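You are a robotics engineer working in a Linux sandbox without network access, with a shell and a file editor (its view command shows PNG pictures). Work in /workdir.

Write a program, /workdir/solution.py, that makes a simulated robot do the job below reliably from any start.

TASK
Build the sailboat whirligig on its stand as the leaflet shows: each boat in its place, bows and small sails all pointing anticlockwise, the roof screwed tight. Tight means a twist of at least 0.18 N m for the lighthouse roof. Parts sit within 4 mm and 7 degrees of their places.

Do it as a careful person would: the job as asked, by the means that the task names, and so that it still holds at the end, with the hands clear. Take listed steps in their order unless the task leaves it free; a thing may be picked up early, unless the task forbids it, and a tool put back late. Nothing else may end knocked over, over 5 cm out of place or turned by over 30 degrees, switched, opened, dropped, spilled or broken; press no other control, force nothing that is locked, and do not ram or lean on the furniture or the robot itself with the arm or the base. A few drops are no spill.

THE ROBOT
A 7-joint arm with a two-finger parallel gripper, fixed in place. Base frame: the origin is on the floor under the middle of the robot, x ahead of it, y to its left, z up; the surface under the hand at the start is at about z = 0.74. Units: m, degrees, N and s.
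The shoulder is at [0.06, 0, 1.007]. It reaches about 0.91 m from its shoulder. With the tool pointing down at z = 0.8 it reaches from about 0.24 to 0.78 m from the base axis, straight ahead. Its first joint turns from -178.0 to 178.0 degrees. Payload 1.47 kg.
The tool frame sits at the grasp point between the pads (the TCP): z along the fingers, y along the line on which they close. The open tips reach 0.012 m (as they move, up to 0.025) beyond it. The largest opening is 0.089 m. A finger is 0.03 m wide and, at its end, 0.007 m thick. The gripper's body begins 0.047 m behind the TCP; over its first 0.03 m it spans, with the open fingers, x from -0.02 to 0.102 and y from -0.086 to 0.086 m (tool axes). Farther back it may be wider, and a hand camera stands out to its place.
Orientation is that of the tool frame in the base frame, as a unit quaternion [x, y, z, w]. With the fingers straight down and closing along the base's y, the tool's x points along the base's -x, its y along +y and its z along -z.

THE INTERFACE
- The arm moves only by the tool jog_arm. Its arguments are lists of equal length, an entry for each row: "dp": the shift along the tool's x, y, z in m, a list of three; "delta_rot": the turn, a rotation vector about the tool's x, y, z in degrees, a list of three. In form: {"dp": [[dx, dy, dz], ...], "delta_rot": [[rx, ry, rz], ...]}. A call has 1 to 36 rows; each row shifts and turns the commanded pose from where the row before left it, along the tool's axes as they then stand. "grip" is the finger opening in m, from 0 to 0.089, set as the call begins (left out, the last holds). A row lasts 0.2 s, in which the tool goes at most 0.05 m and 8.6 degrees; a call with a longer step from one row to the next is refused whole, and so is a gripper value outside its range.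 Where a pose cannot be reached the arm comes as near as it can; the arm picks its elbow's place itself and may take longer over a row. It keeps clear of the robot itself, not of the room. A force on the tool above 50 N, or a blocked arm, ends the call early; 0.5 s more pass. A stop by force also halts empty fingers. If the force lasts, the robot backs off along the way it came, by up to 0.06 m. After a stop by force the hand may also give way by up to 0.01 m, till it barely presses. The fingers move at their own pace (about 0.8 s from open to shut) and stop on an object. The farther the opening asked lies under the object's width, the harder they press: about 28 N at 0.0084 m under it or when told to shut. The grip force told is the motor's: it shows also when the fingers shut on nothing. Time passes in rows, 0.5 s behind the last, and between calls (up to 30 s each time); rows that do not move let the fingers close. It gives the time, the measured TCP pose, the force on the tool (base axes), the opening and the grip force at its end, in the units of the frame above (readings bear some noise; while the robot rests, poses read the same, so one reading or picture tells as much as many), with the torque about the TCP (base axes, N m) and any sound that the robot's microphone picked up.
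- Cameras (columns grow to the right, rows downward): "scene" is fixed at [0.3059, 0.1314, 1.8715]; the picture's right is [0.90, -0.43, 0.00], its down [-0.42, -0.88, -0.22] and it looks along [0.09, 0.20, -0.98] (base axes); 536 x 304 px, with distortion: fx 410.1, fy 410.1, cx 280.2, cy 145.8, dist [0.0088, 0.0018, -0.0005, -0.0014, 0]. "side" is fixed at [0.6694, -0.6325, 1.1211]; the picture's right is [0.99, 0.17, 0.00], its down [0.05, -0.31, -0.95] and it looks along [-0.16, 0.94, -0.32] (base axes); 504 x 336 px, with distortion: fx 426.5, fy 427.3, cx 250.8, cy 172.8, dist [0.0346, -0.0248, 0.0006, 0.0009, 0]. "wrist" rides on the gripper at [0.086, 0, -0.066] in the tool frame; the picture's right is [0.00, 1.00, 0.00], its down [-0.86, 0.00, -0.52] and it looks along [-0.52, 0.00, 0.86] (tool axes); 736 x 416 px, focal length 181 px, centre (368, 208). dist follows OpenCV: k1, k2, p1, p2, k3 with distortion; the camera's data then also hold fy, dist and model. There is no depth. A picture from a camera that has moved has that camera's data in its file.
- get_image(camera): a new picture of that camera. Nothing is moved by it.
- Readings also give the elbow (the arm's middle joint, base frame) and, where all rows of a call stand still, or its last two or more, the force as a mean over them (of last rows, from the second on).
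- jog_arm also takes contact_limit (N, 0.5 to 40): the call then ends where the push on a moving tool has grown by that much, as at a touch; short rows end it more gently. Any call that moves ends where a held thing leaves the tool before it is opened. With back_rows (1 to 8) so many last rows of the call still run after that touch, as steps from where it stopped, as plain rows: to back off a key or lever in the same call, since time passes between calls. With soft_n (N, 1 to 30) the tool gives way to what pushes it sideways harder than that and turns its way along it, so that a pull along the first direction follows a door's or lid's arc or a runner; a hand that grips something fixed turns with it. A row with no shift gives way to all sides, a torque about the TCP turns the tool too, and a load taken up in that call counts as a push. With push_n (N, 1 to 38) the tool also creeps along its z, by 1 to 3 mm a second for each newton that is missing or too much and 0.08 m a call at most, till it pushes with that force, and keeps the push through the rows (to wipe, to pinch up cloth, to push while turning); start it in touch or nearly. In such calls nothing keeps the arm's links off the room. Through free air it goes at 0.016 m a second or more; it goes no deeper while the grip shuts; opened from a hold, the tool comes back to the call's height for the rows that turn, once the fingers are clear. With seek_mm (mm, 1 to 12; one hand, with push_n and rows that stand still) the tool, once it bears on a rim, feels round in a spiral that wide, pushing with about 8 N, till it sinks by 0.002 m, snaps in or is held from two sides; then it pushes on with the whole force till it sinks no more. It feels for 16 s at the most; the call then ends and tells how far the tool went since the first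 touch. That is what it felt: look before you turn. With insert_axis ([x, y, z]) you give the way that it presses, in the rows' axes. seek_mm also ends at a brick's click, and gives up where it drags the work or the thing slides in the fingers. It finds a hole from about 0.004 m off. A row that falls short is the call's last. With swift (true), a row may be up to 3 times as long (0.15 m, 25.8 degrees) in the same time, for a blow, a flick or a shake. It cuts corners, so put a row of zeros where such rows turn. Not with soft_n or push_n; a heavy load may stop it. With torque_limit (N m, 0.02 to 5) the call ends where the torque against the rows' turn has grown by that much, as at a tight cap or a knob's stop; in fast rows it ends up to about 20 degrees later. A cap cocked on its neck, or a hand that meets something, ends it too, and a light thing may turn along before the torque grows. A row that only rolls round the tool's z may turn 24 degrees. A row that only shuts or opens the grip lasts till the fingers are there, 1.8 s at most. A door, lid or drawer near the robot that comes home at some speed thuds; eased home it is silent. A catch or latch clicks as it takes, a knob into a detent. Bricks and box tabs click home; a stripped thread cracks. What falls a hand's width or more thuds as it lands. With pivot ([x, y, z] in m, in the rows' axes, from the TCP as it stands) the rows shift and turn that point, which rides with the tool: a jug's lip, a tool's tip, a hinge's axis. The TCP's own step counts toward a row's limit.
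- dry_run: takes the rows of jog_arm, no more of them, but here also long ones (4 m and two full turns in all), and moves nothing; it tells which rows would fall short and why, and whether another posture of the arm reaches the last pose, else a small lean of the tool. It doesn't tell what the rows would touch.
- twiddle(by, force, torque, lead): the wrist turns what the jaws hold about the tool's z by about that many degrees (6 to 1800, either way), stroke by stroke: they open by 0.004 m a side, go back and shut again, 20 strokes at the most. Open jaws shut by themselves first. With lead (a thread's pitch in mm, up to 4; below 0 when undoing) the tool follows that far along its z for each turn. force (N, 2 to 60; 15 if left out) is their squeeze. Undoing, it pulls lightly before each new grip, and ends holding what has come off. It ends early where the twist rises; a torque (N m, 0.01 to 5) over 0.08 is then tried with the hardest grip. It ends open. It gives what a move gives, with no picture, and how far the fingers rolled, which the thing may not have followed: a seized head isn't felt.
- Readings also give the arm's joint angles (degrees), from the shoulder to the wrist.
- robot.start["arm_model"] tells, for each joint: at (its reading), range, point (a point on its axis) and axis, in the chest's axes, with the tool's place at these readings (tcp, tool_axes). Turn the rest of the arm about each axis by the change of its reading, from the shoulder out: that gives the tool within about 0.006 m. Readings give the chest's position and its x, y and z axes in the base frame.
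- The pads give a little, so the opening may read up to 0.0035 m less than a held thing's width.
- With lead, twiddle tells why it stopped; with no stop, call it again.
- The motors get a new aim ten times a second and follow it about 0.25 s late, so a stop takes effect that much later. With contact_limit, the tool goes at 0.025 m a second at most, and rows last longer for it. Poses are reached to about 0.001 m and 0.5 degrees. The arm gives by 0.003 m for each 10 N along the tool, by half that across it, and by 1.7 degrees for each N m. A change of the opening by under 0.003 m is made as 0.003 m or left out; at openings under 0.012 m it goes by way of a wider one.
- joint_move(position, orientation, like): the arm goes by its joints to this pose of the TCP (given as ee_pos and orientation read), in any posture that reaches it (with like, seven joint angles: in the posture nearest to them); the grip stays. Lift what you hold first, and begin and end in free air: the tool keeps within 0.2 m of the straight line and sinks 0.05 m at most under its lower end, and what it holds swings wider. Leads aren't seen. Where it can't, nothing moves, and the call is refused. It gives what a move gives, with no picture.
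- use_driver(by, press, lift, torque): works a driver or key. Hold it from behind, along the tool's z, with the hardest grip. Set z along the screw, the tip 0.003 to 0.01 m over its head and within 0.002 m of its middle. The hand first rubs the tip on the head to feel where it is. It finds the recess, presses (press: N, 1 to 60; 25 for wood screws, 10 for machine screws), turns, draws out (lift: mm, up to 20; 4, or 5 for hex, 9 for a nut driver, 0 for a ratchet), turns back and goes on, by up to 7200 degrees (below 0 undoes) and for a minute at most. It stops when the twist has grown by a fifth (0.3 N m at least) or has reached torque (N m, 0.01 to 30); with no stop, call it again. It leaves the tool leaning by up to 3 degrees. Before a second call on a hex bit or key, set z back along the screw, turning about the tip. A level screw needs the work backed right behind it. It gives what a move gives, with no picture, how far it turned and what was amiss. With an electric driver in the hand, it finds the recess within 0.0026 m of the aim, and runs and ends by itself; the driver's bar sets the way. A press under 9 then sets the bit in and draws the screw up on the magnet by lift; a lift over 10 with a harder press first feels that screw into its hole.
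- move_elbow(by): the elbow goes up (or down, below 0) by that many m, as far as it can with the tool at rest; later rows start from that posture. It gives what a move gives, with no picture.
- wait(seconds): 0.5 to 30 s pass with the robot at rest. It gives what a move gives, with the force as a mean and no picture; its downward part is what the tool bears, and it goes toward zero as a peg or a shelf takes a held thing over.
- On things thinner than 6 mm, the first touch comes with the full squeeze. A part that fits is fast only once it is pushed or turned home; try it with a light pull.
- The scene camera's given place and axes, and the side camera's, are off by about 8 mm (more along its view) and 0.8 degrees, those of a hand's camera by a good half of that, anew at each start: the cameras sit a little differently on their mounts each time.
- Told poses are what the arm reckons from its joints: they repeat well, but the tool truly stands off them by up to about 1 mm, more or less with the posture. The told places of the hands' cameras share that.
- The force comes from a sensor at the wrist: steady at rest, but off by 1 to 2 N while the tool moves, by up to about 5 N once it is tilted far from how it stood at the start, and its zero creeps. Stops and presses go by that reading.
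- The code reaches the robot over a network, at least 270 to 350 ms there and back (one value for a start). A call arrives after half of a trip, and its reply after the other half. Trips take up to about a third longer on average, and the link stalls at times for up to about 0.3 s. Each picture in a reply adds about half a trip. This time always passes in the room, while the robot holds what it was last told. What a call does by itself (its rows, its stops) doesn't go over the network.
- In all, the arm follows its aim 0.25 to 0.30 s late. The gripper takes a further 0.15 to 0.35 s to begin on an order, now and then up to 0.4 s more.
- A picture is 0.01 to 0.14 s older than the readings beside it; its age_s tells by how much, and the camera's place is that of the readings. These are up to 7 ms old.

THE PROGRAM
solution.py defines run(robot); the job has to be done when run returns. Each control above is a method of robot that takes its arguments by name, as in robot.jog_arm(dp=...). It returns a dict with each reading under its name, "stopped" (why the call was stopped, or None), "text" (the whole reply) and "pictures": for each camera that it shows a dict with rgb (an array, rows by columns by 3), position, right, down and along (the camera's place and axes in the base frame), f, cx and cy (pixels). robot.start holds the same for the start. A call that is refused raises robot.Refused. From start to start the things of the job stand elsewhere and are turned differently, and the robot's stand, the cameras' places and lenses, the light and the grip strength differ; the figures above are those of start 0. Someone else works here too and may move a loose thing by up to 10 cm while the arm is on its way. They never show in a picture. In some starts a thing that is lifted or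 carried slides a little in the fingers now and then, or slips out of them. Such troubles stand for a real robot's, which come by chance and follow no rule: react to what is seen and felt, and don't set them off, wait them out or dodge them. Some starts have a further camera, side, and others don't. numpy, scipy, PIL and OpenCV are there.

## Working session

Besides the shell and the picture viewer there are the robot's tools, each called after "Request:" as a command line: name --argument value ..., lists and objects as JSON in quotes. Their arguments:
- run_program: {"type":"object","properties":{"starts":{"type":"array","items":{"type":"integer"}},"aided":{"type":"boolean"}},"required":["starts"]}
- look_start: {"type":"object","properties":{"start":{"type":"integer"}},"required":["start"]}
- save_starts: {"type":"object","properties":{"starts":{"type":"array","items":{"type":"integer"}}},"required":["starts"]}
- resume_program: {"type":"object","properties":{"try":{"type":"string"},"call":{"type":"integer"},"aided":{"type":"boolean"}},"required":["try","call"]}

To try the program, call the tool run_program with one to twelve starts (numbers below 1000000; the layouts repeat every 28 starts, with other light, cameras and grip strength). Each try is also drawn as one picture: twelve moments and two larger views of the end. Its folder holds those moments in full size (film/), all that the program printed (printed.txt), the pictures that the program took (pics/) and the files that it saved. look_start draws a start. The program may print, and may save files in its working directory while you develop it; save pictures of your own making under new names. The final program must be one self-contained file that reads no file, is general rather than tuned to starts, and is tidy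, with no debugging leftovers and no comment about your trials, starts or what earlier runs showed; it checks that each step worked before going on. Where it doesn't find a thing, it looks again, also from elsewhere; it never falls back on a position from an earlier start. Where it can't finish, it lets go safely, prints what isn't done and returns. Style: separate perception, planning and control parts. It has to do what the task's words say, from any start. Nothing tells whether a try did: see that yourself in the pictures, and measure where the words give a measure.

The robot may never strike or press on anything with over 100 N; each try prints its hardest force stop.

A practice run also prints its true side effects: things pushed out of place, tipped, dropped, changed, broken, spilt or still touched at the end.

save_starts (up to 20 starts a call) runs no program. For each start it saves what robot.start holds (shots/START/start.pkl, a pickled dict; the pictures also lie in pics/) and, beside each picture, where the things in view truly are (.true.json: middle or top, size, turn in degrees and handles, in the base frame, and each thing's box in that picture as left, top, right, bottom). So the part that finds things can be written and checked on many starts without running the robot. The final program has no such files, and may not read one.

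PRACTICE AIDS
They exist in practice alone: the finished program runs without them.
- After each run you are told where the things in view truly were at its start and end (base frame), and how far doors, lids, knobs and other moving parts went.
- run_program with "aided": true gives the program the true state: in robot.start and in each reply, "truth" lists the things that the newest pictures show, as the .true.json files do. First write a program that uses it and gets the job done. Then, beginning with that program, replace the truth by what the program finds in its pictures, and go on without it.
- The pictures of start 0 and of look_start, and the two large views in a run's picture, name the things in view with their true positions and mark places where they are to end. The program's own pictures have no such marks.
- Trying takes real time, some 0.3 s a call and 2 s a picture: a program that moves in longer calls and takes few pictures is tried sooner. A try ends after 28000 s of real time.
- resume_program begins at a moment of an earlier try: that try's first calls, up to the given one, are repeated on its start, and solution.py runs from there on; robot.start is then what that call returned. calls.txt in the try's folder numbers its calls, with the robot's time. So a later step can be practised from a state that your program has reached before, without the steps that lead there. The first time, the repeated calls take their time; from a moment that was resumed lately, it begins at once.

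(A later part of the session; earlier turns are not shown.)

```bash
cd /workdir && cat src/20_fit.py src/30_find.py | head -c 29000
```

```text
# ======================================================================================
# Perception
# ======================================================================================

CAMERA_MOUNT = shift(0.0865, 0, -0.067) @ turn("y", -31.16) @ turn("z", 90)

# How far a fit may turn a body (degrees) and shift it (mm) about and along x, y and z.
ON_TABLE = (0, 0, 5, 8, 8, 0)
ON_SEAT = (0, 0, 2, 1.5, 1.5, 0)
IN_HAND = (1.5, 5, 0, 4, 1.5, 4)
SLIDING = (0, 5, 0, 0, 0.5, 4)
TUMBLED = (8, 8, 8, 6, 6, 6)

# Hue range (degrees), then the saturations and brightnesses (table = 1) at which a match
# is nil and full.
COLOURS = {
    "table": (None, (0.16, 0.08), (0.4, 0.6)),
    "white": (None, (0.33, 0.25), (1.1, 2.1)),
    "canvas": (None, (0.45, 0.35), (1.1, 1.8)),
    "black": (None, (9, 8), (0.95, 0.35)),
    "red": ((-12, 16), (0.25, 0.35), (0.3, 0.5)),
    "orange": ((20, 45), (0.24, 0.32), (0.8, 1.1)),
    "wood": ((18, 45), (0.11, 0.19), (0.8, 1.1)),
    "brass": ((24, 56), (0.1, 0.18), (0.6, 0.8)),
    "yellow": ((35, 62), (0.12, 0.2), (0.7, 1.0)),
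    "green": ((95, 128), (0.09, 0.17), (0.25, 0.45)),
    "sea green": ((127, 160), (0.07, 0.15), (0.25, 0.45)),
    "teal": ((163, 198), (0.14, 0.22), (0.25, 0.45)),
    "blue": ((205, 236), (0.2, 0.3), (0.25, 0.45)),
}


@dataclass(eq=False)
class Body:
    """A thing and its pose (in the tool frame while it is held).

    joint is where it sits, if it isn't loose, and checked tells that it was seen to be home there.
    """
    kind: Kind
    pose: np.ndarray
    held: bool = False
    joint: Joint = None
    checked: bool = False

    @property
    def shape(self):
        return self.kind.shape

    @property
    def middle(self):
        return apply(self.pose, self.shape.middle)

    @property
    def skin(self):
        return apply(self.pose, self.shape.skin)

    @property
    def tumbled(self):
        return tilt_of(self.pose) > 5

    def pose_in(self, view):
        return view.tool @ self.pose if self.held else self.pose


class HandCamera:
    """How the camera truly sits, relative to its told pose, and how it shows the table's grey."""

    def __init__(self):
        self.error = np.zeros(6)
        self.correction = np.eye(4)
        self.grey = np.full(3, 110, np.float32)


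def ramp(values, nil, full):
    return np.clip((values - nil) / (full - nil), 0, 1)


class View:
    """One picture of the hand camera."""

    def __init__(self, picture, camera, opening):
        axes = np.column_stack([picture["right"], picture["down"], picture["along"]])
        self.told = make_pose(Rotation.from_matrix(axes).as_matrix(), picture["position"])
        self.tool = self.told @ inverse(CAMERA_MOUNT)
        self.camera, self.hand = camera, hand_shape(round(opening / MM))
        self.focal = picture["f"]
        self.centre = np.array([picture["cx"], picture["cy"]]) - 0.5
        self.image = cv2.GaussianBlur(np.asarray(picture["rgb"], np.float32), (0, 0), 0.6)
        self.size = np.array(self.image.shape[1::-1])

    @property
    def pose(self):
        return self.told @ self.camera.correction

    def project(self, points):
        local = apply(inverse(self.pose), points)
        return self.centre + self.focal * local[..., :2] / np.maximum(local[..., 2:], 1e-3)

    def sample(self, pixels, image):
        return cv2.remap(image, np.asarray(pixels, np.float32), None, cv2.INTER_LINEAR,
                         borderMode=cv2.BORDER_REPLICATE)

    @cached_property
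    def tints(self):
        return cv2.split(cv2.cvtColor(self.image / self.camera.grey, cv2.COLOR_RGB2HSV))

    @lru_cache(maxsize=8)
    def likeness(self, colour):
        """For each pixel, how well it matches one of the COLOURS (or print), from 0 to 1."""
        if colour == "print":
            shade = np.log(self.image.mean(2) + 8)
            return ramp(cv2.GaussianBlur(abs(shade - cv2.GaussianBlur(shade, (0, 0), 2)), (0, 0), 2), 0.02, 0.04)
        hues, saturations, brightnesses = COLOURS[colour]
        hue, saturation, brightness = self.tints
        match = ramp(saturation, *saturations) * ramp(brightness, *brightnesses)
        if hues:
            match *= ramp(abs(wrap(hue - sum(hues) / 2)) - (hues[1] - hues[0]) / 2, 4, -4)
        return match

    def silhouette(self, shape, pose, grow=0):
        """The pixels that a shape covers, grown (or shrunk) by some pixels."""
        mask = np.zeros(self.image.shape[:2], np.uint8)
        for corners in shape.corners:
            if apply(inverse(self.pose) @ pose, corners)[:, 2].max() > 0.02:
                pixels = np.clip(self.project(apply(pose, corners)), -5e4, 5e4)
                cv2.fillConvexPoly(mask, cv2.convexHull((8 * pixels).round().astype(np.int32)), 1, shift=3)
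        kernel = np.ones((2 * abs(grow) + 1,) * 2, np.uint8)
        return (cv2.dilate if grow > 0 else cv2.erode)(mask, kernel) > 0

    @cached_property
    def hand_pixels(self):
        return self.silhouette(self.hand, self.tool, 5)

    @cached_property
    def steepness(self):
        """For each pixel, the cosine between its ray and the plumb line."""
        pixels = np.dstack(np.meshgrid(*map(np.arange, self.size)))
        rays = unit(np.dstack([pixels - self.centre, np.full(pixels.shape[:2], self.focal)]))
        return np.maximum(-rays @ self.told[2, :3], 0).astype(np.float32)

    def free_of(self, others):
        """The pixels that show neither the hand nor any of the others."""
        covered = self.hand_pixels.copy()
        for body in others:
            covered |= self.silhouette(body.shape, body.pose_in(self), 1)
        return ~covered

    def colour_distance(self, colour, others):
        """For each pixel, how far off the nearest one of a colour is; little where others cover it."""
        own = (self.likeness(colour) > 0.3) & ~self.hand_pixels
        for body in others:
            own &= ~self.silhouette(body.shape, body.pose_in(self), 2) | (self.likeness(body.kind.colour) < 0.1)
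        distance = cv2.distanceTransform(np.uint8(~own), cv2.DIST_L2, 3)
        return np.where(self.free_of(others), 6 * np.log1p(distance / 6), np.minimum(distance, 5)).astype(np.float32)

    def sees(self, points, others=()):
        """Which points are in the picture and hidden neither by the hand nor by others."""
        pixels, eye = self.project(points), self.pose[:3, 3]
        seen = ((pixels > 4) & (pixels < self.size - 5)).all(-1)
        for shape, pose in [(self.hand, self.tool)] + [(b.shape, b.pose_in(self)) for b in others]:
            back = inverse(pose)
            seen[seen] = ~shape.hides(apply(back, points[seen]), apply(back, eye), 1.2 * MM)
        return seen

    def edges_of(self, body, others=()):
        """The visible edge points of a body: places, pixels, pixel normals and weights."""
        pose = body.pose_in(self)
        eye = apply(inverse(pose), self.pose[:3, 3])
        points, tangents, weights = body.shape.edges_from(eye)
        seen = ~body.shape.hides(points, eye, -0.25 * MM)
        points, tangents = apply(pose, points), tangents @ pose[:3, :3].T
        seen[seen] = self.sees(points[seen], [b for b in others if b is not body])
        points, pixels = points[seen], self.project(points[seen])
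        along = unit(self.project(points + 0.5 * MM * tangents[seen]) - pixels)
        return points, pixels, along[:, ::-1] * (1, -1), weights[seen]

    def find_edges(self, pixels, normals, reach):
        """For each pixel, the offset along its normal to the likeliest edge, and how distinct that is."""
        steps = np.arange(-reach - 2.0, reach + 2.01, 0.5)
        profile = self.sample(pixels[:, None] + steps[:, None] * normals[:, None], self.image)
        slope = np.linalg.norm(profile[:, 2:] - profile[:, :-2], axis=2)
        before, middle, after = slope[:, :-2], slope[:, 1:-1], slope[:, 2:]
        merit = np.sqrt(middle) * np.exp(-0.5 * (steps[2:-2] / (0.6 * reach)) ** 2)
        merit *= (middle >= before) & (middle > after)
        pick = np.arange(len(pixels)), merit.argmax(1)
        bend = np.minimum(before[pick] - 2 * middle[pick] + after[pick], -1e-6)
        offset = steps[2:-2][pick[1]] + np.clip(0.25 * (before[pick] - after[pick]) / bend, -0.5, 0.5)
        return offset, np.clip((middle[pick] - 2.0) / 10.0, 0.0, 1.0) * (merit[pick] > 0)


def fit(bodies, views, others=(), play=ON_TABLE, reaches=(4, 3, 2, 1.5, 1.5), calibrate=False):
    """Moves the bodies (and the camera's mount) until their edges lie on those in the views."""
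    camera, everything = views[0].camera, list(bodies) + [b for b in others if b not in bodies]
    play = np.tile(np.r_[np.radians(play[:3]), np.array(play[3:]) * MM], len(bodies))
    play = np.r_[play, np.r_[np.radians([0.8] * 3), [6 * MM] * 3] * calibrate]
    free, moved = play > 0, np.r_[np.zeros(6 * len(bodies)), camera.error]
    for reach in reaches:
        rows, offsets, weights = [np.zeros((0, len(play)))], [np.zeros(0)], [np.zeros(0)]
        for view, (index, body) in product(views, enumerate(bodies)):
            points, pixels, normals, weight = view.edges_of(body, everything)
            if len(points) < 5:
                continue
            offset, distinct = view.find_edges(pixels, normals, reach)
            local = apply(inverse(view.pose), points)
            pull = np.c_[normals, -(normals * local[:, :2]).sum(1) / local[:, 2]] * view.focal / local[:, 2:]
            frame = (view.tool if body.held else np.eye(4)) @ shift(*body.middle)
            own_pull = pull @ view.pose[:3, :3].T @ frame[:3, :3]
            row = np.zeros((len(points), len(play)))
            row[:, 6 * index:6 * index + 6] = np.c_[np.cross(apply(inverse(frame), points), own_pull), own_pull]
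            row[:, -6:] = -np.c_[np.cross(local, pull), pull]
            rows.append(row)
            offsets.append(offset)
            weights.append(weight * distinct)
        rows, offsets, weights = np.vstack(rows)[:, free], np.concatenate(offsets), np.concatenate(weights)
        step, stiffness = np.zeros(len(play)), 1 / play[free] ** 2
        for scale in (0.6, 0.4, 0.3, 0.3):
            trust = weights / (1 + ((offsets - rows @ step[free]) / (scale * reach)) ** 2) ** 2
            step[free] = np.linalg.solve(rows.T * trust @ rows + np.diag(stiffness),
                                         rows.T @ (trust * offsets) - stiffness * moved[free])
        moved += step
        camera.error, camera.correction = moved[-6:].copy(), twist(moved[-6:])
        for index, body in enumerate(bodies):
            body.pose = about(body.middle, twist(step[6 * index:6 * index + 6])) @ body.pose


def support(body, views, others=()):
    """The share of a body's visible edges that the views bear out (0 if too few are visible)."""
    agreed = total = 0.0
    for view in views:
        points, pixels, normals, weight = view.edges_of(body, others)
        if len(points) >= 5:
            offset, distinct = view.find_edges(pixels, normals, 1.5)
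            agreed += (weight * distinct * np.exp(-0.5 * (offset / 0.8) ** 2)).sum()
            total += weight.sum()
    return agreed / max(total, 15.0)


def colour_match(body, views, others=()):
    """How much more of its colour the views show within a body's outline than round it."""
    sums, others = np.zeros(4), [other for other in others if other is not body]
    for view in views:
        free, likeness = view.free_of(others), view.likeness(body.kind.colour)
        inside, near, wide = (view.silhouette(body.shape, body.pose_in(view), grow) & free for grow in (0, 2, 5))
        sums += likeness[inside].sum(), inside.sum(), likeness[wide & ~near].sum(), (wide & ~near).sum()
    return sums[0] / max(sums[1], 30) - 0.6 * sums[2] / max(sums[3], 30)


def evidence(body, views, others=()):
    """How well edges and colour bear a body out: about 0.7 where it is, 0.3 where it isn't."""
    return (support(body, views, others) + colour_match(body, views, others)) / 2


def nearest_views(views, body, count=3):
    """The views that show most of a body's edges from closest by."""
    def merit(view):
        return len(view.edges_of(body)[0]) / np.linalg.norm(view.pose[:3, 3] - body.middle) ** 2
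    return sorted(views, key=merit, reverse=True)[:count]


class Map:
    """A square of the table seen from above, pieced together from several views."""

    def __init__(self, views, others, centre, half_side, cell=3 * MM):
        steps = np.arange(-half_side, half_side, cell)
        self.places = np.stack(np.meshgrid(centre[0] + steps, centre[1] + steps), -1)
        self.cell, self.views = cell, []
        for view in views:
            weight = view.free_of(others) * view.steepness ** 5 / (view.pose[2, 3] - TABLE_Z) ** 2
            self.views.append((view, np.float32(weight[..., None])))

    def blend(self, height, layers_of):
        """Lays image layers onto the plane at a height; the last layer tells what was seen at all."""
        plane = shift(*self.places[0, 0], TABLE_Z + height) @ np.diag([self.cell, self.cell, 1, 1])
        total = 0.0
        for view, weight in self.views:
            lens = np.array([[view.focal, 0, view.centre[0]], [0, view.focal, view.centre[1]], [0, 0, 1]])
            homography = lens @ (inverse(view.pose) @ plane)[:3, [0, 1, 3]]
            total = total + cv2.warpPerspective(np.dstack([layers_of(view) * weight, weight]), homography,
                                                self.places.shape[:2], flags=cv2.WARP_INVERSE_MAP + cv2.INTER_LINEAR)
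        return total / (total[..., -1:] + 1e-3)

    def colours(self, height, *names):
        return self.blend(height, lambda view: np.dstack([view.likeness(name) for name in names]))

    def within(self, points):
        """Which cells lie within the convex outline of some points."""
        cells = ((points[:, :2] - self.places[0, 0]) / self.cell).round().astype(np.int32)
        return cv2.fillConvexPoly(np.zeros(self.places.shape[:2], np.uint8), cv2.convexHull(cells), 1)

    def stamp(self, solids, pose, half_side):
        """Which cells of a square round the origin the solids cover, seen from above."""
        half = int(half_side / self.cell)
        covered = np.zeros((2 * half + 1,) * 2, np.uint8)
        for corners in solids:
            cells = half + apply(pose, corners)[:, :2] / self.cell
            cv2.fillConvexPoly(covered, cv2.convexHull((8 * cells).round().astype(np.int32)), 1, shift=3)
        return covered

    def matches(self, colour, height, template, yaws, count):
        """The best poses for a template, which gives for a yaw the cells within and round a thing."""
        own, table, _ = cv2.split(self.colours(height, colour, "table"))
        best, best_yaw = np.full(own.shape, -1.0), np.zeros(own.shape)
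        for yaw in yaws:
            score = sum(cv2.filter2D(layer, -1, np.float32(cells / cells.sum()), borderType=cv2.BORDER_CONSTANT)
                        for layer, cells in zip((own, 0.7 * (table - own)), template(yaw)))
            best_yaw[score > best], best = yaw, np.maximum(score, best)
        for _ in range(count):
            index = np.unravel_index(best.argmax(), best.shape)
            if best[index] > 0.75:
                yield best[index], upright(*self.places[index], TABLE_Z, best_yaw[index])
            best[np.linalg.norm(self.places - self.places[index], axis=2) < 0.02] = -1

    def likely_poses(self, kind):
        """Where a thing may stand upright."""
        centred = shift(*-kind.shape.middle[:2])
        base = max(kind.shape.corners, key=lambda corners: np.ptp(corners[:, :2], axis=0).prod())

        def template(yaw):
            inside = self.stamp(kind.shape.corners, turn("z", yaw) @ centred, kind.shape.extent + 0.02)
            away = cv2.distanceTransform(1 - inside, cv2.DIST_L2, 3) * self.cell
            return inside, (away > 3.5 * MM) & (away < 13 * MM)

        yaws = np.arange(0, max(kind.symmetry, 1), np.clip(0.6 / kind.shape.extent, 4, 15))
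        height = base[:, 2].max() * (0.3 if kind.colour == "black" else 0.7)   # black tops shine
        for score, place in self.matches(kind.colour, height, template, yaws, 4):
            for yaw in (0, 180) if kind.symmetry == 360 else (0,):
                yield score, place @ turn("z", yaw) @ centred

    def patches(self, kind, allowed, count=5):
        """The middles of the largest patches of a kind's colour, at whatever height they show best."""
        heights = np.array([0.005, 0.025, 0.055, 0.09])
        blur = min(kind.shape.extent / 2, 0.018) / self.cell
        layers = np.array([cv2.GaussianBlur(self.colours(height, kind.colour)[..., 0] * allowed, (0, 0), blur)
                           for height in heights])
        for _ in range(count):
            level, *index = np.unravel_index(layers.argmax(), layers.shape)
            place = self.places[tuple(index)]
            if layers.max() > 0.08:
                yield np.r_[place, TABLE_Z + heights[level]]
            layers[:, np.linalg.norm(self.places - place, axis=2) < 0.06] = 0

    def leaflet_poses(self):
        """Where the leaflet may stand: a strip of print with the table before and beside it."""
        def strip(yaw, x0, x1, y0, y1):
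            return self.stamp([np.array(list(product((x0, x1), (y0, y1), [0]))) * MM], turn("z", yaw), 0.27)

        def template(yaw):
            sides = strip(yaw, -30, 30, 225, 255) + strip(yaw, -30, 30, -255, -225)
            return strip(yaw, -8, 60, -215, 215), strip(yaw, -32, -14, -215, 215) + 3 * sides

        return self.matches("print", 0.0, template, np.arange(-90, 120, 3), 5)


def table_grey(views):
    """The colour that the views show most often before the robot: that of the table."""
    layers = Map(views, [], (0.5, 0.05), 0.45, 6 * MM).blend(0, lambda view: view.image)
    colours = np.log(layers[layers[..., 3] > 0.9, :3] + 1)
    grey = np.median(colours, axis=0)
    for _ in range(10):
        weights = np.exp(-0.5 * (((colours - grey).mean(1) / 0.2) ** 2 + ((colours - grey).std(1) / 0.03) ** 2))
        grey = weights @ colours / weights.sum()
    return np.exp(grey).astype(np.float32)


def best_fit(body, starts, views, others=(), play=ON_TABLE, reaches=(4, 3, 2, 1.5)):
    """Fits a body from several starting poses and leaves it at the best; gives its support."""
    best = -1.0, body.pose
    for start in starts:
        body.pose = start
        fit([body], views, others, play, reaches)
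        best = max(best, (support(body, views, others), body.pose), key=itemgetter(0))
    body.pose = best[1]
    return best[0]


def ring_round(pose, distance):
    return [shift(*(turn("z", angle) @ shift(distance))[:3, 3]) @ pose for angle in range(0, 360, 60)]


def search(kind, views, others, centre, half_side):
    """Looks for a thing on the table round a point; gives the best match, or None."""
    area = Map(views, others, centre, half_side, np.clip(kind.shape.extent / 30, 3 * MM, 6 * MM))
    best = 0.0, None
    for score, pose in area.leaflet_poses() if kind is LEAFLET else area.likely_poses(kind):
        body = Body(kind, pose)
        close = nearest_views(views, body)
        edges = best_fit(body, [pose], close, others, reaches=(6, 4, 3, 2, 1.5))
        if edges < 0.55 and kind.symmetry == 0:
            edges = best_fit(body, [body.pose] + ring_round(pose, 9 * MM), close, others)
        merit = score + 2 * edges + colour_match(body, close, others)
        if merit > max(best[0], 2.3):
            best = merit, body
    return best[1]


def outline_poses(kind, point, views, others, starts, may_tip):
    """Moves poses near a point until the part keeps within the patches of its colour; the best first."""
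    random = np.random.default_rng(0)
    spots = [(kind.colour, 1.0, 0.92 * (random.choice(kind.shape.skin, 60) - kind.shape.middle))]
    spots += [(colour, 0.1, [mark - kind.shape.middle]) for colour, mark in kind.marks]
    fields = [[weight * view.colour_distance(colour, others) for view in views] for colour, weight, _ in spots]

    def score(rotations, middles):
        offsets = [np.einsum("nij,kj->nki", rotations.as_matrix(), points) for _, _, points in spots]
        middles = middles + np.maximum(TABLE_Z + MM - middles[:, 2] - offsets[0][..., 2].min(1), 0)[:, None] * UP
        outside = [view.sample(view.project(middles[:, None] + points), field).mean(1)
                   for points, row in zip(offsets, fields) for view, field in zip(views, row)]
        return sum(outside) / len(views) + 8 * middles[:, 2], middles

    rotations = Rotation.from_matrix([start[:3, :3] for start in starts])
    costs, middles = score(rotations, np.tile(point, (len(starts), 1)))
    for spread in np.geomspace(1, 0.05, 200):
        steps = random.normal(0, spread, (len(costs), 6)) * (random.random((len(costs), 6)) < 0.5)
        turned = Rotation.from_rotvec(0.3 * steps[:, :3] * (may_tip, may_tip, 1)) * rotations
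        trial, moved = score(turned, middles + 0.02 * steps[:, 3:])
        better = trial < costs
        costs[better], middles[better], rotations[better] = trial[better], moved[better], turned[better]
    poses = []
    for index in np.argsort(costs):
        pose = make_pose(rotations[index].as_matrix(), middles[index]) @ shift(*-kind.shape.middle)
        if all(has_moved(nearest_twin(kind, pose, other), other, 5 * MM, 10) for other in poses):
            poses.append(pose)
            yield pose


def lying_part(kind, point, views, others):
    """The part in the pose, however tumbled, that best explains what is seen near a point."""
    def refined(pose):
        body = Body(kind, pose)
        fit([body], views, others, TUMBLED, (8, 6, 4, 3, 2, 1.5))
        body.pose = min(twins(kind, body.pose, 1), key=lambda twin: abs(twin[2, 1]))
        sunk = max(TABLE_Z - 2 * MM - kind.shape.bottom(body.pose), 0)
        return evidence(body, views, others) + 0.02 * body.pose[2, 2] - 20 * sunk, body

    sides = [turn("x", angle) for angle in (0, 180, 90, -90)] + [turn("y", angle) for angle in (90, -90)]
    groups = [[turn("z", yaw) @ side for yaw in range(0, 360, 12)] for side in sides]
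    starts = list(islice(outline_poses(kind, point, views, others, sum(groups, []), True), 12))
    for group in groups:
        starts += islice(outline_poses(kind, point, views, others, group, False), 3)
    merit, body = max(map(refined, starts), key=itemgetter(0))

    steps = [shift(*step) for step in 6 * MM * np.vstack([np.eye(3), -np.eye(3)])]
    turns = sides + [turn("y", angle) for angle in (15, -15, 180)]
    changes = steps + [about(kind.shape.middle, change) for change in turns]
    changes += [about(kind.shape.middle, turn("z", 180)) @ shift(x * MM) for x in range(-9, 10, 3)]
    before = -1.0
    while merit > before + 0.02:
        before = merit
        poses = [body.pose @ change for change in changes]
        poses += [about(body.middle, turn("z", yaw)) @ body.pose for yaw in range(30, 360, 30)]
        merit, body = max((merit, body), *map(refined, poses), key=itemgetter(0))
    if tilt_of(body.pose) < 4 and body.pose[2, 3] < TABLE_Z + 4 * MM:
        best_fit(body, [upright(*body.pose[:2, 3], TABLE_Z, heading(body.pose))], views, others)
    return body


class Scene:
    """What is known to be where."""

    WORKSPACE = (0.45, 0.05), 0.8
    REACH = 0.85        # no part can be taken up from farther out
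    HOME = 3.5 * MM     # a part that is seen no higher above its seat has gone home
    SEARCH_ORDER = [STAND, TEAL_ARM, *HULLS, RACK, WHITE_ARM, LEAFLET, BRASS_DISC, GALLERY, WHITE_TOWER,
                    ROOF, LANTERN, BLACK_TOWER]

    def __init__(self):
        self.bodies = []
        self.held_as_seen = None
        self.lost_near = {}
        self.table = self.ground = np.zeros((0, 2), np.float32)
        self.clutter = np.zeros((0, 3))

    def the(self, kind):
        return next((body for body in self.bodies if body.kind is kind), None)

    def at(self, joint):
        return next((body for body in self.bodies if body.joint is joint), None)

    def riders(self, base):
        """All that a thing bears."""
        borne = [body for body in self.bodies if body.joint and body.joint.base is base.kind]
        return borne + [rider for body in borne for rider in self.riders(body)]

    def foundation(self, body):
        """The thing on the table that bears a body, or else the body itself."""
        return self.foundation(self.the(body.joint.base)) if body.joint else body

    def spare_sails(self):
        return [body for body in self.bodies if body.kind is SAIL and body.joint not in SAIL_JOINTS]

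    @property
    def held(self):
        return next((body for body in self.bodies if body.held), None)

    def without(self, *bodies):
        return [body for body in self.bodies if body not in bodies]

    def seat(self, joint):
        return self.the(joint.base).pose @ joint.offset

    def seats(self, joint):
        """All poses in which a part sits rightly at a joint; the rack takes a sail either way round."""
        seat = self.seat(joint)
        return [seat, seat @ turn("z", 180)] if joint.base is RACK else twins(joint.kind, seat)

    def missing(self):
        lacking = [kind for kind in self.SEARCH_ORDER if not self.the(kind)]
        return lacking + [SAIL] * (len(HULLS) - sum(body.kind is SAIL for body in self.bodies))

    def take_stock(self, views):
        """Looks for everything that isn't known yet."""
        for kind in self.missing():
            body = self.seated_part(kind, views) if kind is SAIL else search(kind, views, self.bodies, *self.WORKSPACE)
            if body:
                self.bodies.append(body)

    def seated_part(self, kind, views):
        """A part of a kind that is seen at a joint which isn't known to be taken, or None."""
        for joint in RACK_JOINTS + LEAFLET_JOINTS:
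            base = self.the(joint.base)
            if joint.kind is kind and base and not self.at(joint) and (base.joint or not base.kind.grips):
                seats = self.seats(joint)[:2 if joint.base is RACK else 1]
                probes = [Body(kind, seat) for seat in seats]
                close = nearest_views(views, probes[0], 4)
                for probe in probes:
                    fit([probe], close, self.bodies, ON_SEAT)
                merits = [evidence(probe, close, self.bodies) for probe in probes]
                if max(merits) > 0.42:
                    return Body(kind, seats[np.argmax(merits)], joint=joint)
        return None

    def calibrate(self, close, wide):
        """Finds how the camera sits, from close views all round the stand; tells whether they agree."""
        camera, stand, places = close[0].camera, self.the(STAND), []
        for view in close:
            best_fit(stand, [stand.pose] + ring_round(stand.pose, 9 * MM), [view], self.bodies, reaches=(6, 4, 3, 2, 1.5))
            places.append(stand.pose[:3, 3])
        stand.pose = upright(*np.mean(places, axis=0))
        camera.error[3:] += np.mean([(stand.pose[:3, 3] - place) @ view.pose[:3, :3]
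                                     for view, place in zip(close, places)], axis=0)
        camera.correction = twist(camera.error)
        fit([stand], close, self.bodies, calibrate=True)
        for body in self.without(stand, *self.spare_sails()):
            self.sight(body, nearest_views(close + wide, body, 4))
        self.bodies = self.without(*self.spare_sails())
        self.take_stock(close + wide)
        near = [body for body in self.without(*self.spare_sails())
                if gap(body.pose, stand.pose) < 0.4 and body.kind not in (LEAFLET, RACK)]
        fit(near, close, self.bodies, reaches=(3, 2, 1.5, 1.5), calibrate=True)
        return min(support(stand, [view], self.bodies) for view in close) > 0.5

    def map_table(self, views):
        """Finds the table's outline, and what lies on it that is no part of the kit.

        The floor may look like the table. So only the ground between the things found counts as safe.
        """
        footprints = np.vstack([body.skin for body in self.without(self.the(LEAFLET))])[:, :2]
        self.ground = cv2.convexHull(footprints.astype(np.float32))[:, 0]
        area = Map(views, self.bodies, *self.WORKSPACE, 5 * MM)
        grey, printed, seen = cv2.split(area.colours(0.0, "table", "print"))
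        known = sum(area.within(apply(body.pose, np.vstack(body.shape.corners))) for body in self.bodies)
        bare = cv2.morphologyEx(np.uint8((grey > 0.6) & (printed < 0.5)), cv2.MORPH_OPEN, np.ones((5, 5)))
        labels = cv2.connectedComponents(bare)[1]
        top = labels == np.bincount(labels[labels > 0]).argmax()
        self.table = cv2.convexHull(area.places[top].astype(np.float32))[:, 0]
        odd = (grey < 0.5) & (seen > 0.9) & (cv2.dilate(known, np.ones((9, 9))) == 0)
        odd = cv2.morphologyEx(np.uint8(odd), cv2.MORPH_OPEN, np.ones((5, 5)))[::2, ::2] > 0
        self.clutter = np.array([(x, y, TABLE_Z + z) for x, y in area.plac
```

```bash
cd /workdir && cat src/20_fit.py src/30_find.py | tail -c +28900; cat src/40_kin.py
```

```text
nes((5, 5)))[::2, ::2] > 0
        self.clutter = np.array([(x, y, TABLE_Z + z) for x, y in area.places[::2, ::2][odd]
                                 if inland(self.table, (x, y)) > 0.03 and radius((x, y)) > 0.35
                                 for z in (0.02, 0.05, 0.08)]).reshape(-1, 3)

    def sight(self, body, views):
        """Finds a thing again near where it was, with all that it bears; tells whether it did."""
        if body.joint:
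            self.sight(self.foundation(body), views)
            return self.sight_closely(body, views) is not None
        if self.riders(body) or body.kind is STAND:
            return self.sight_together([body] + self.riders(body), views)
        others = self.without(body)
        again = Body(body.kind, body.pose)
        fit([again], views, others, reaches=(6, 4, 3, 2, 1.5))
        found = [again, not body.tumbled and search(body.kind, views, others, body.middle, 0.13 + body.shape.extent)]
        merit, best = max(((evidence(match, views, others) + 0.03 * (match is again), match)
                           for match in found if match), key=itemgetter(0))
        if merit > 0.45:
            body.pose = nearest_twin(best.kind, best.pose, body.pose)
        return merit > 0.45

    def sight_together(self, parts, views):
        """Finds things again that move as one with the first of them."""
        shape, before, others = Shape(), parts[0].pose, self.without(*parts)
        for part in parts:
            shape.join(part.shape, inverse(before) @ part.pose)
        whole = Body(Kind("group", shape, parts[0].kind.colour), before)
        turns = any(part.kind.symmetry for part in parts)

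        def starts():
            yield [before]
            yield ([whole.pose] + ring_round(before, 5 * MM) + ring_round(before, 11 * MM)
                   + [before @ turn("z", yaw) for yaw in (-4, 4, -8, 8, -12, 12) if turns])
            moved = search(parts[0].kind, views, others, parts[0].middle, 0.13 + parts[0].shape.extent)
            place = nearest_twin(moved.kind, moved.pose, before) if moved else before
            yield [whole.pose] + [place @ turn("z", yaw) for yaw in range(-42, 45, 6) if turns or yaw == 0]

        for poses, enough in zip(starts(), (0.75, 0.6, 0.45)):
            if best_fit(whole, poses, views, others, (0, 0, 5 * turns, 8, 8, 0)) > enough:
                for part in parts:
                    part.pose = whole.pose @ inverse(before) @ part.pose
                return True
        return False

    def sight_closely(self, body, views):
        """Where exactly one part of a group is, or None. The group itself is left rigid."""
        probe = Body(body.kind, body.pose)
        starts = [body.pose @ turn("z", yaw) for yaw in (0, -2, 2)] + ring_round(body.pose, 2.5 * MM)
        play = ON_SEAT if body.kind.symmetry else (0, 0, 0) + ON_SEAT[3:]
        merit = best_fit(probe, starts[:None if body.kind.symmetry else 1], views, self.without(body), play, (3, 2, 1.5, 1.5))
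        return probe.pose if merit > 0.45 else None

    def sight_seat(self, joint, views):
        """Where exactly a part is to sit, or None if what bears it isn't seen."""
        base = self.the(joint.base)
        self.sight(self.foundation(base), views)
        pose = self.sight_closely(base, views)
        return None if pose is None else pose @ joint.offset

    def sight_mounted(self, body, views):
        """How far above its seat a mounted part is seen to be, or None if it isn't seen there."""
        probe, others = Body(body.kind, body.pose), self.without(body)
        for rises in ((0, -5, 5, 10, 15), np.arange(20, body.joint.depth / MM + 10, 5)):
            best_fit(probe, [shift(z=rise * MM) @ body.pose for rise in rises], views, others, (1, 1, 2, 0.4, 0.4, 3))
            if evidence(probe, views, others) > 0.4:
                return probe.pose[2, 3] - body.pose[2, 3]
        return None

    def seize(self, body, view, hold):
        """Notes that the jaws have shut on a part, which centres it and squares it between them."""
        pose = inverse(view.tool) @ body.pose
        pinched = apply(hold, (0, 0, 0))
        meant = turn("y", rotation_between(inverse(pose), hold)[1]) @ inverse(hold)
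        body.pose = shift(*(apply(pose, pinched) - apply(meant, pinched)) * (1, 0, 1)) @ meant
        body.held, body.joint = True, None
        merit, self.held_as_seen = self.pose_in_hand([body.pose], view, IN_HAND)
        return merit > 0.4

    def pose_in_hand(self, starts, view, play):
        """The support and the pose of the held part, from the best of several starting poses."""
        probe = Body(self.held.kind, starts[0], held=True)
        return best_fit(probe, starts, [view], self.without(self.held), play, (3, 2, 1.5, 1.5)), probe.pose

    def sight_held(self, view):
        """Finds the held part's place between the pads closely; tells whether it is seen there.

        One view tells little about depth. So only the change since the jaws shut is trusted, and it
        is put down to a slide toward the tips unless another motion explains the picture far better.
        """
        body, before = self.held, self.held_as_seen
        merit, pose = self.pose_in_hand([before], view, SLIDING)
        if merit < 0.75 or has_moved(before, pose, 1.5 * MM, 2):
            starts = [shift(z=z * MM) @ about((0, 0, 0.015), turn("y", angle)) @ before
                      for z, angle in product((0, 4, 8, 12, -5), (0, -10, 10))]
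            slid = self.pose_in_hand(starts, view, SLIDING)
            pushed = self.pose_in_hand([shift(x * MM) @ start for x in (0, -4, 4) for start in starts], view, IN_HAND)
            merit, pose = max((merit + 0.18, pose), (slid[0] + 0.12, slid[1]), pushed, key=itemgetter(0))
        if has_moved(before, pose, 1.5 * MM, 2):
            body.pose, self.held_as_seen = pose @ inverse(before) @ body.pose, pose
        fit([body], [view], self.bodies, (0, 0, 0, 3, 1, 0), reaches=(3, 2, 1.5))
        return support(Body(body.kind, pose, held=True), [view], self.without(body)) > 0.4

    def forget(self, body, tool=None):
        """Notes that a part is no longer where it was; one that was held was lost near the tool."""
        self.lost_near[body.kind] = (tool if body.held else body.pose)[:2, 3]
        self.bodies = self.without(body, *self.riders(body))

    def review(self, views):
        """Checks on all that is known, and forgets the parts that aren't where they were."""
        for body in sorted(self.without(self.the(LEAFLET)), key=lambda body: body.joint is not None):
            close = nearest_views(views, body, 4)
            if not body.joint:
                if not self.sight(body, close) and body.kind.grips:
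                    self.forget(body)
            elif body.joint not in ROD_JOINTS and body in self.bodies:
                height = self.sight_mounted(body, close)
                if height is None:
                    self.forget(body)
                elif height > self.HOME:
                    body.checked = False

    def leads(self, kind, views):
        """Points over the table near which a missing part may be, the likeliest first."""
        for body in (self.seated_part(kind, views), search(kind, views, self.bodies, *self.WORKSPACE)):
            if body and self.may_lie(body):
                yield body.middle
        area = Map(views, self.bodies, *self.WORKSPACE, 5 * MM)
        allowed = area.within(self.table) * (radius(area.places.T).T < self.REACH)
        away = np.linalg.norm(area.places - self.lost_near.get(kind, area.places), axis=2)
        yield from area.patches(kind, allowed * np.float32(ramp(away, 0.6, 0.1) + 0.6) / 1.6)

    def may_lie(self, body):
        """Whether a part is within reach, and the table or a known thing is there to bear it."""
        gaps = [body.skin[:, 2].min() - TABLE_Z] + [other.shape.distance(other.pose, body.skin) for other in self.bodies]
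        return inland(self.table, body.middle) > -0.02 and radius(body.middle) < self.REACH and min(gaps) < 0.01

    def make_out(self, kind, point, views):
        """Finds out from close views how a part near a point sits or lies; gives the evidence and the part."""
        self.sight(self.the(STAND), views)
        found = [self.seated_part(kind, views), lying_part(kind, point, views, self.bodies)]
        return max(((evidence(body, views, self.bodies) + 0.1 * bool(body.joint), body)
                    for body in found if body and self.may_lie(body)), key=itemgetter(0), default=(0.0, None))

    def add(self, body):
        """Notes a part that has been found again; what lies there is no clutter."""
        self.bodies.append(body)
        self.clutter = self.clutter[cdist(self.clutter[:, :2], body.skin[:, :2]).min(1) > 0.025]


def twins(kind, pose, step=15):
    """The poses in which a thing looks the same."""
    return [pose @ turn("z", yaw) for yaw in range(0, 360, kind.symmetry or step)]


def lookalikes(body):
    """The poses in which a body looks the same and has the same side up."""
    return twins(body.kind, body.pose) if abs(body.pose[2, 2]) > 0.999 else [body.pose]


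def nearest_twin(kind, pose, model):
    relative = pose[:3, :3].T @ model[:3, :3]
    yaw = np.degrees(np.arctan2(relative[1, 0] - relative[0, 1], relative[0, 0] + relative[1, 1]))
    return pose @ turn("z", kind.symmetry * round(yaw / kind.symmetry) if kind.symmetry else yaw)


# ======================================================================================
# Planning
# ======================================================================================

class Kinematics:
    """The arm's joints, from the model that the robot gives at the start."""

    LOW = np.array([-170, -40, -60, 40, -110, -90, -172])
    HIGH = np.array([170, 110, 60, 166, 110, 170, 172])
    EASE = np.array([1, 1, 0.15, 1, 1, 1, 1])

    def __init__(self, start):
        model = start["arm_model"]
        chest = make_pose(np.array(start["chest axes"]).T, start["chest position"])
        self.zero = np.array(model["at"])
        self.points = apply(chest, model["point"])
        self.axes = unit(np.array(model["axis"]) @ chest[:3, :3].T)
        tool_axes = Rotation.from_matrix(np.array(model["tool_axes"]).T).as_matrix()
        self.tool = chest @ make_pose(tool_axes, model["tcp"])

    def forward(self, angles):
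        """The tool's pose, and a point and the direction of each joint's axis."""
        turns = Rotation.from_rotvec(self.axes * np.radians(angles - self.zero)[:, None]).as_matrix()
        moved, points, axes = np.eye(4), [], []
        for point, axis, rotation in zip(self.points, self.axes, turns):
            points.append(apply(moved, point))
            axes.append(moved[:3, :3] @ axis)
            moved = moved @ make_pose(rotation, point - rotation @ point)
        return moved @ self.tool, np.array(points), np.array(axes)

    def forearm(self, angles):
        """Points along the core of the forearm and the wrist, which bulges along its hinge."""
        _, points, axes = self.forward(angles)
        corners = points[4] + np.array([(-0.34, 0), (-0.16, 0), (-0.06, -0.04), (0, -0.04), (0, 0.035)]) @ axes[4:6]
        return np.linspace(corners, [*corners[1:], points[6]], 6).reshape(-1, 3)

    def solve(self, pose):
        """Joint angles with the elbow up that reach the pose well within the limits, or None."""
        direction = bearing(pose[:3, 3])
        angles = np.array([direction, 20, 0, 100, 0, 50, wrap(direction - untilted_heading(pose))])
        last = np.inf
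        for count in range(40):
            tool, points, axes = self.forward(angles)
            miss = np.r_[pose[:3, 3] - tool[:3, 3],
                         0.25 * Rotation.from_matrix(pose[:3, :3] @ tool[:3, :3].T).as_rotvec()]
            size = np.linalg.norm(miss)
            if size < 0.5 * MM:
                return angles
            if count > 6 and size > 0.93 * last:
                break
            last = size
            rates = np.vstack([np.cross(axes, tool[:3, 3] - points).T, 0.25 * axes.T]) * self.EASE
            step = self.EASE * np.degrees(rates.T @ np.linalg.solve(rates @ rates.T + 1e-4 * np.eye(6), miss))
            angles = np.clip(angles + step * min(1, 25 / np.abs(step).max()), self.LOW, self.HIGH)
        return None


def lean_of(tool):
    """The rotation vector (radians, base axes) that takes a plumb tool to this one's slant."""
    axis = np.cross(-UP, tool[:3, 2])
    return unit(axis) * np.arctan2(np.linalg.norm(axis), -tool[2, 2])


def untilted_heading(tool):
    return heading(twist(np.r_[-lean_of(tool), 0, 0, 0]) @ tool)
```

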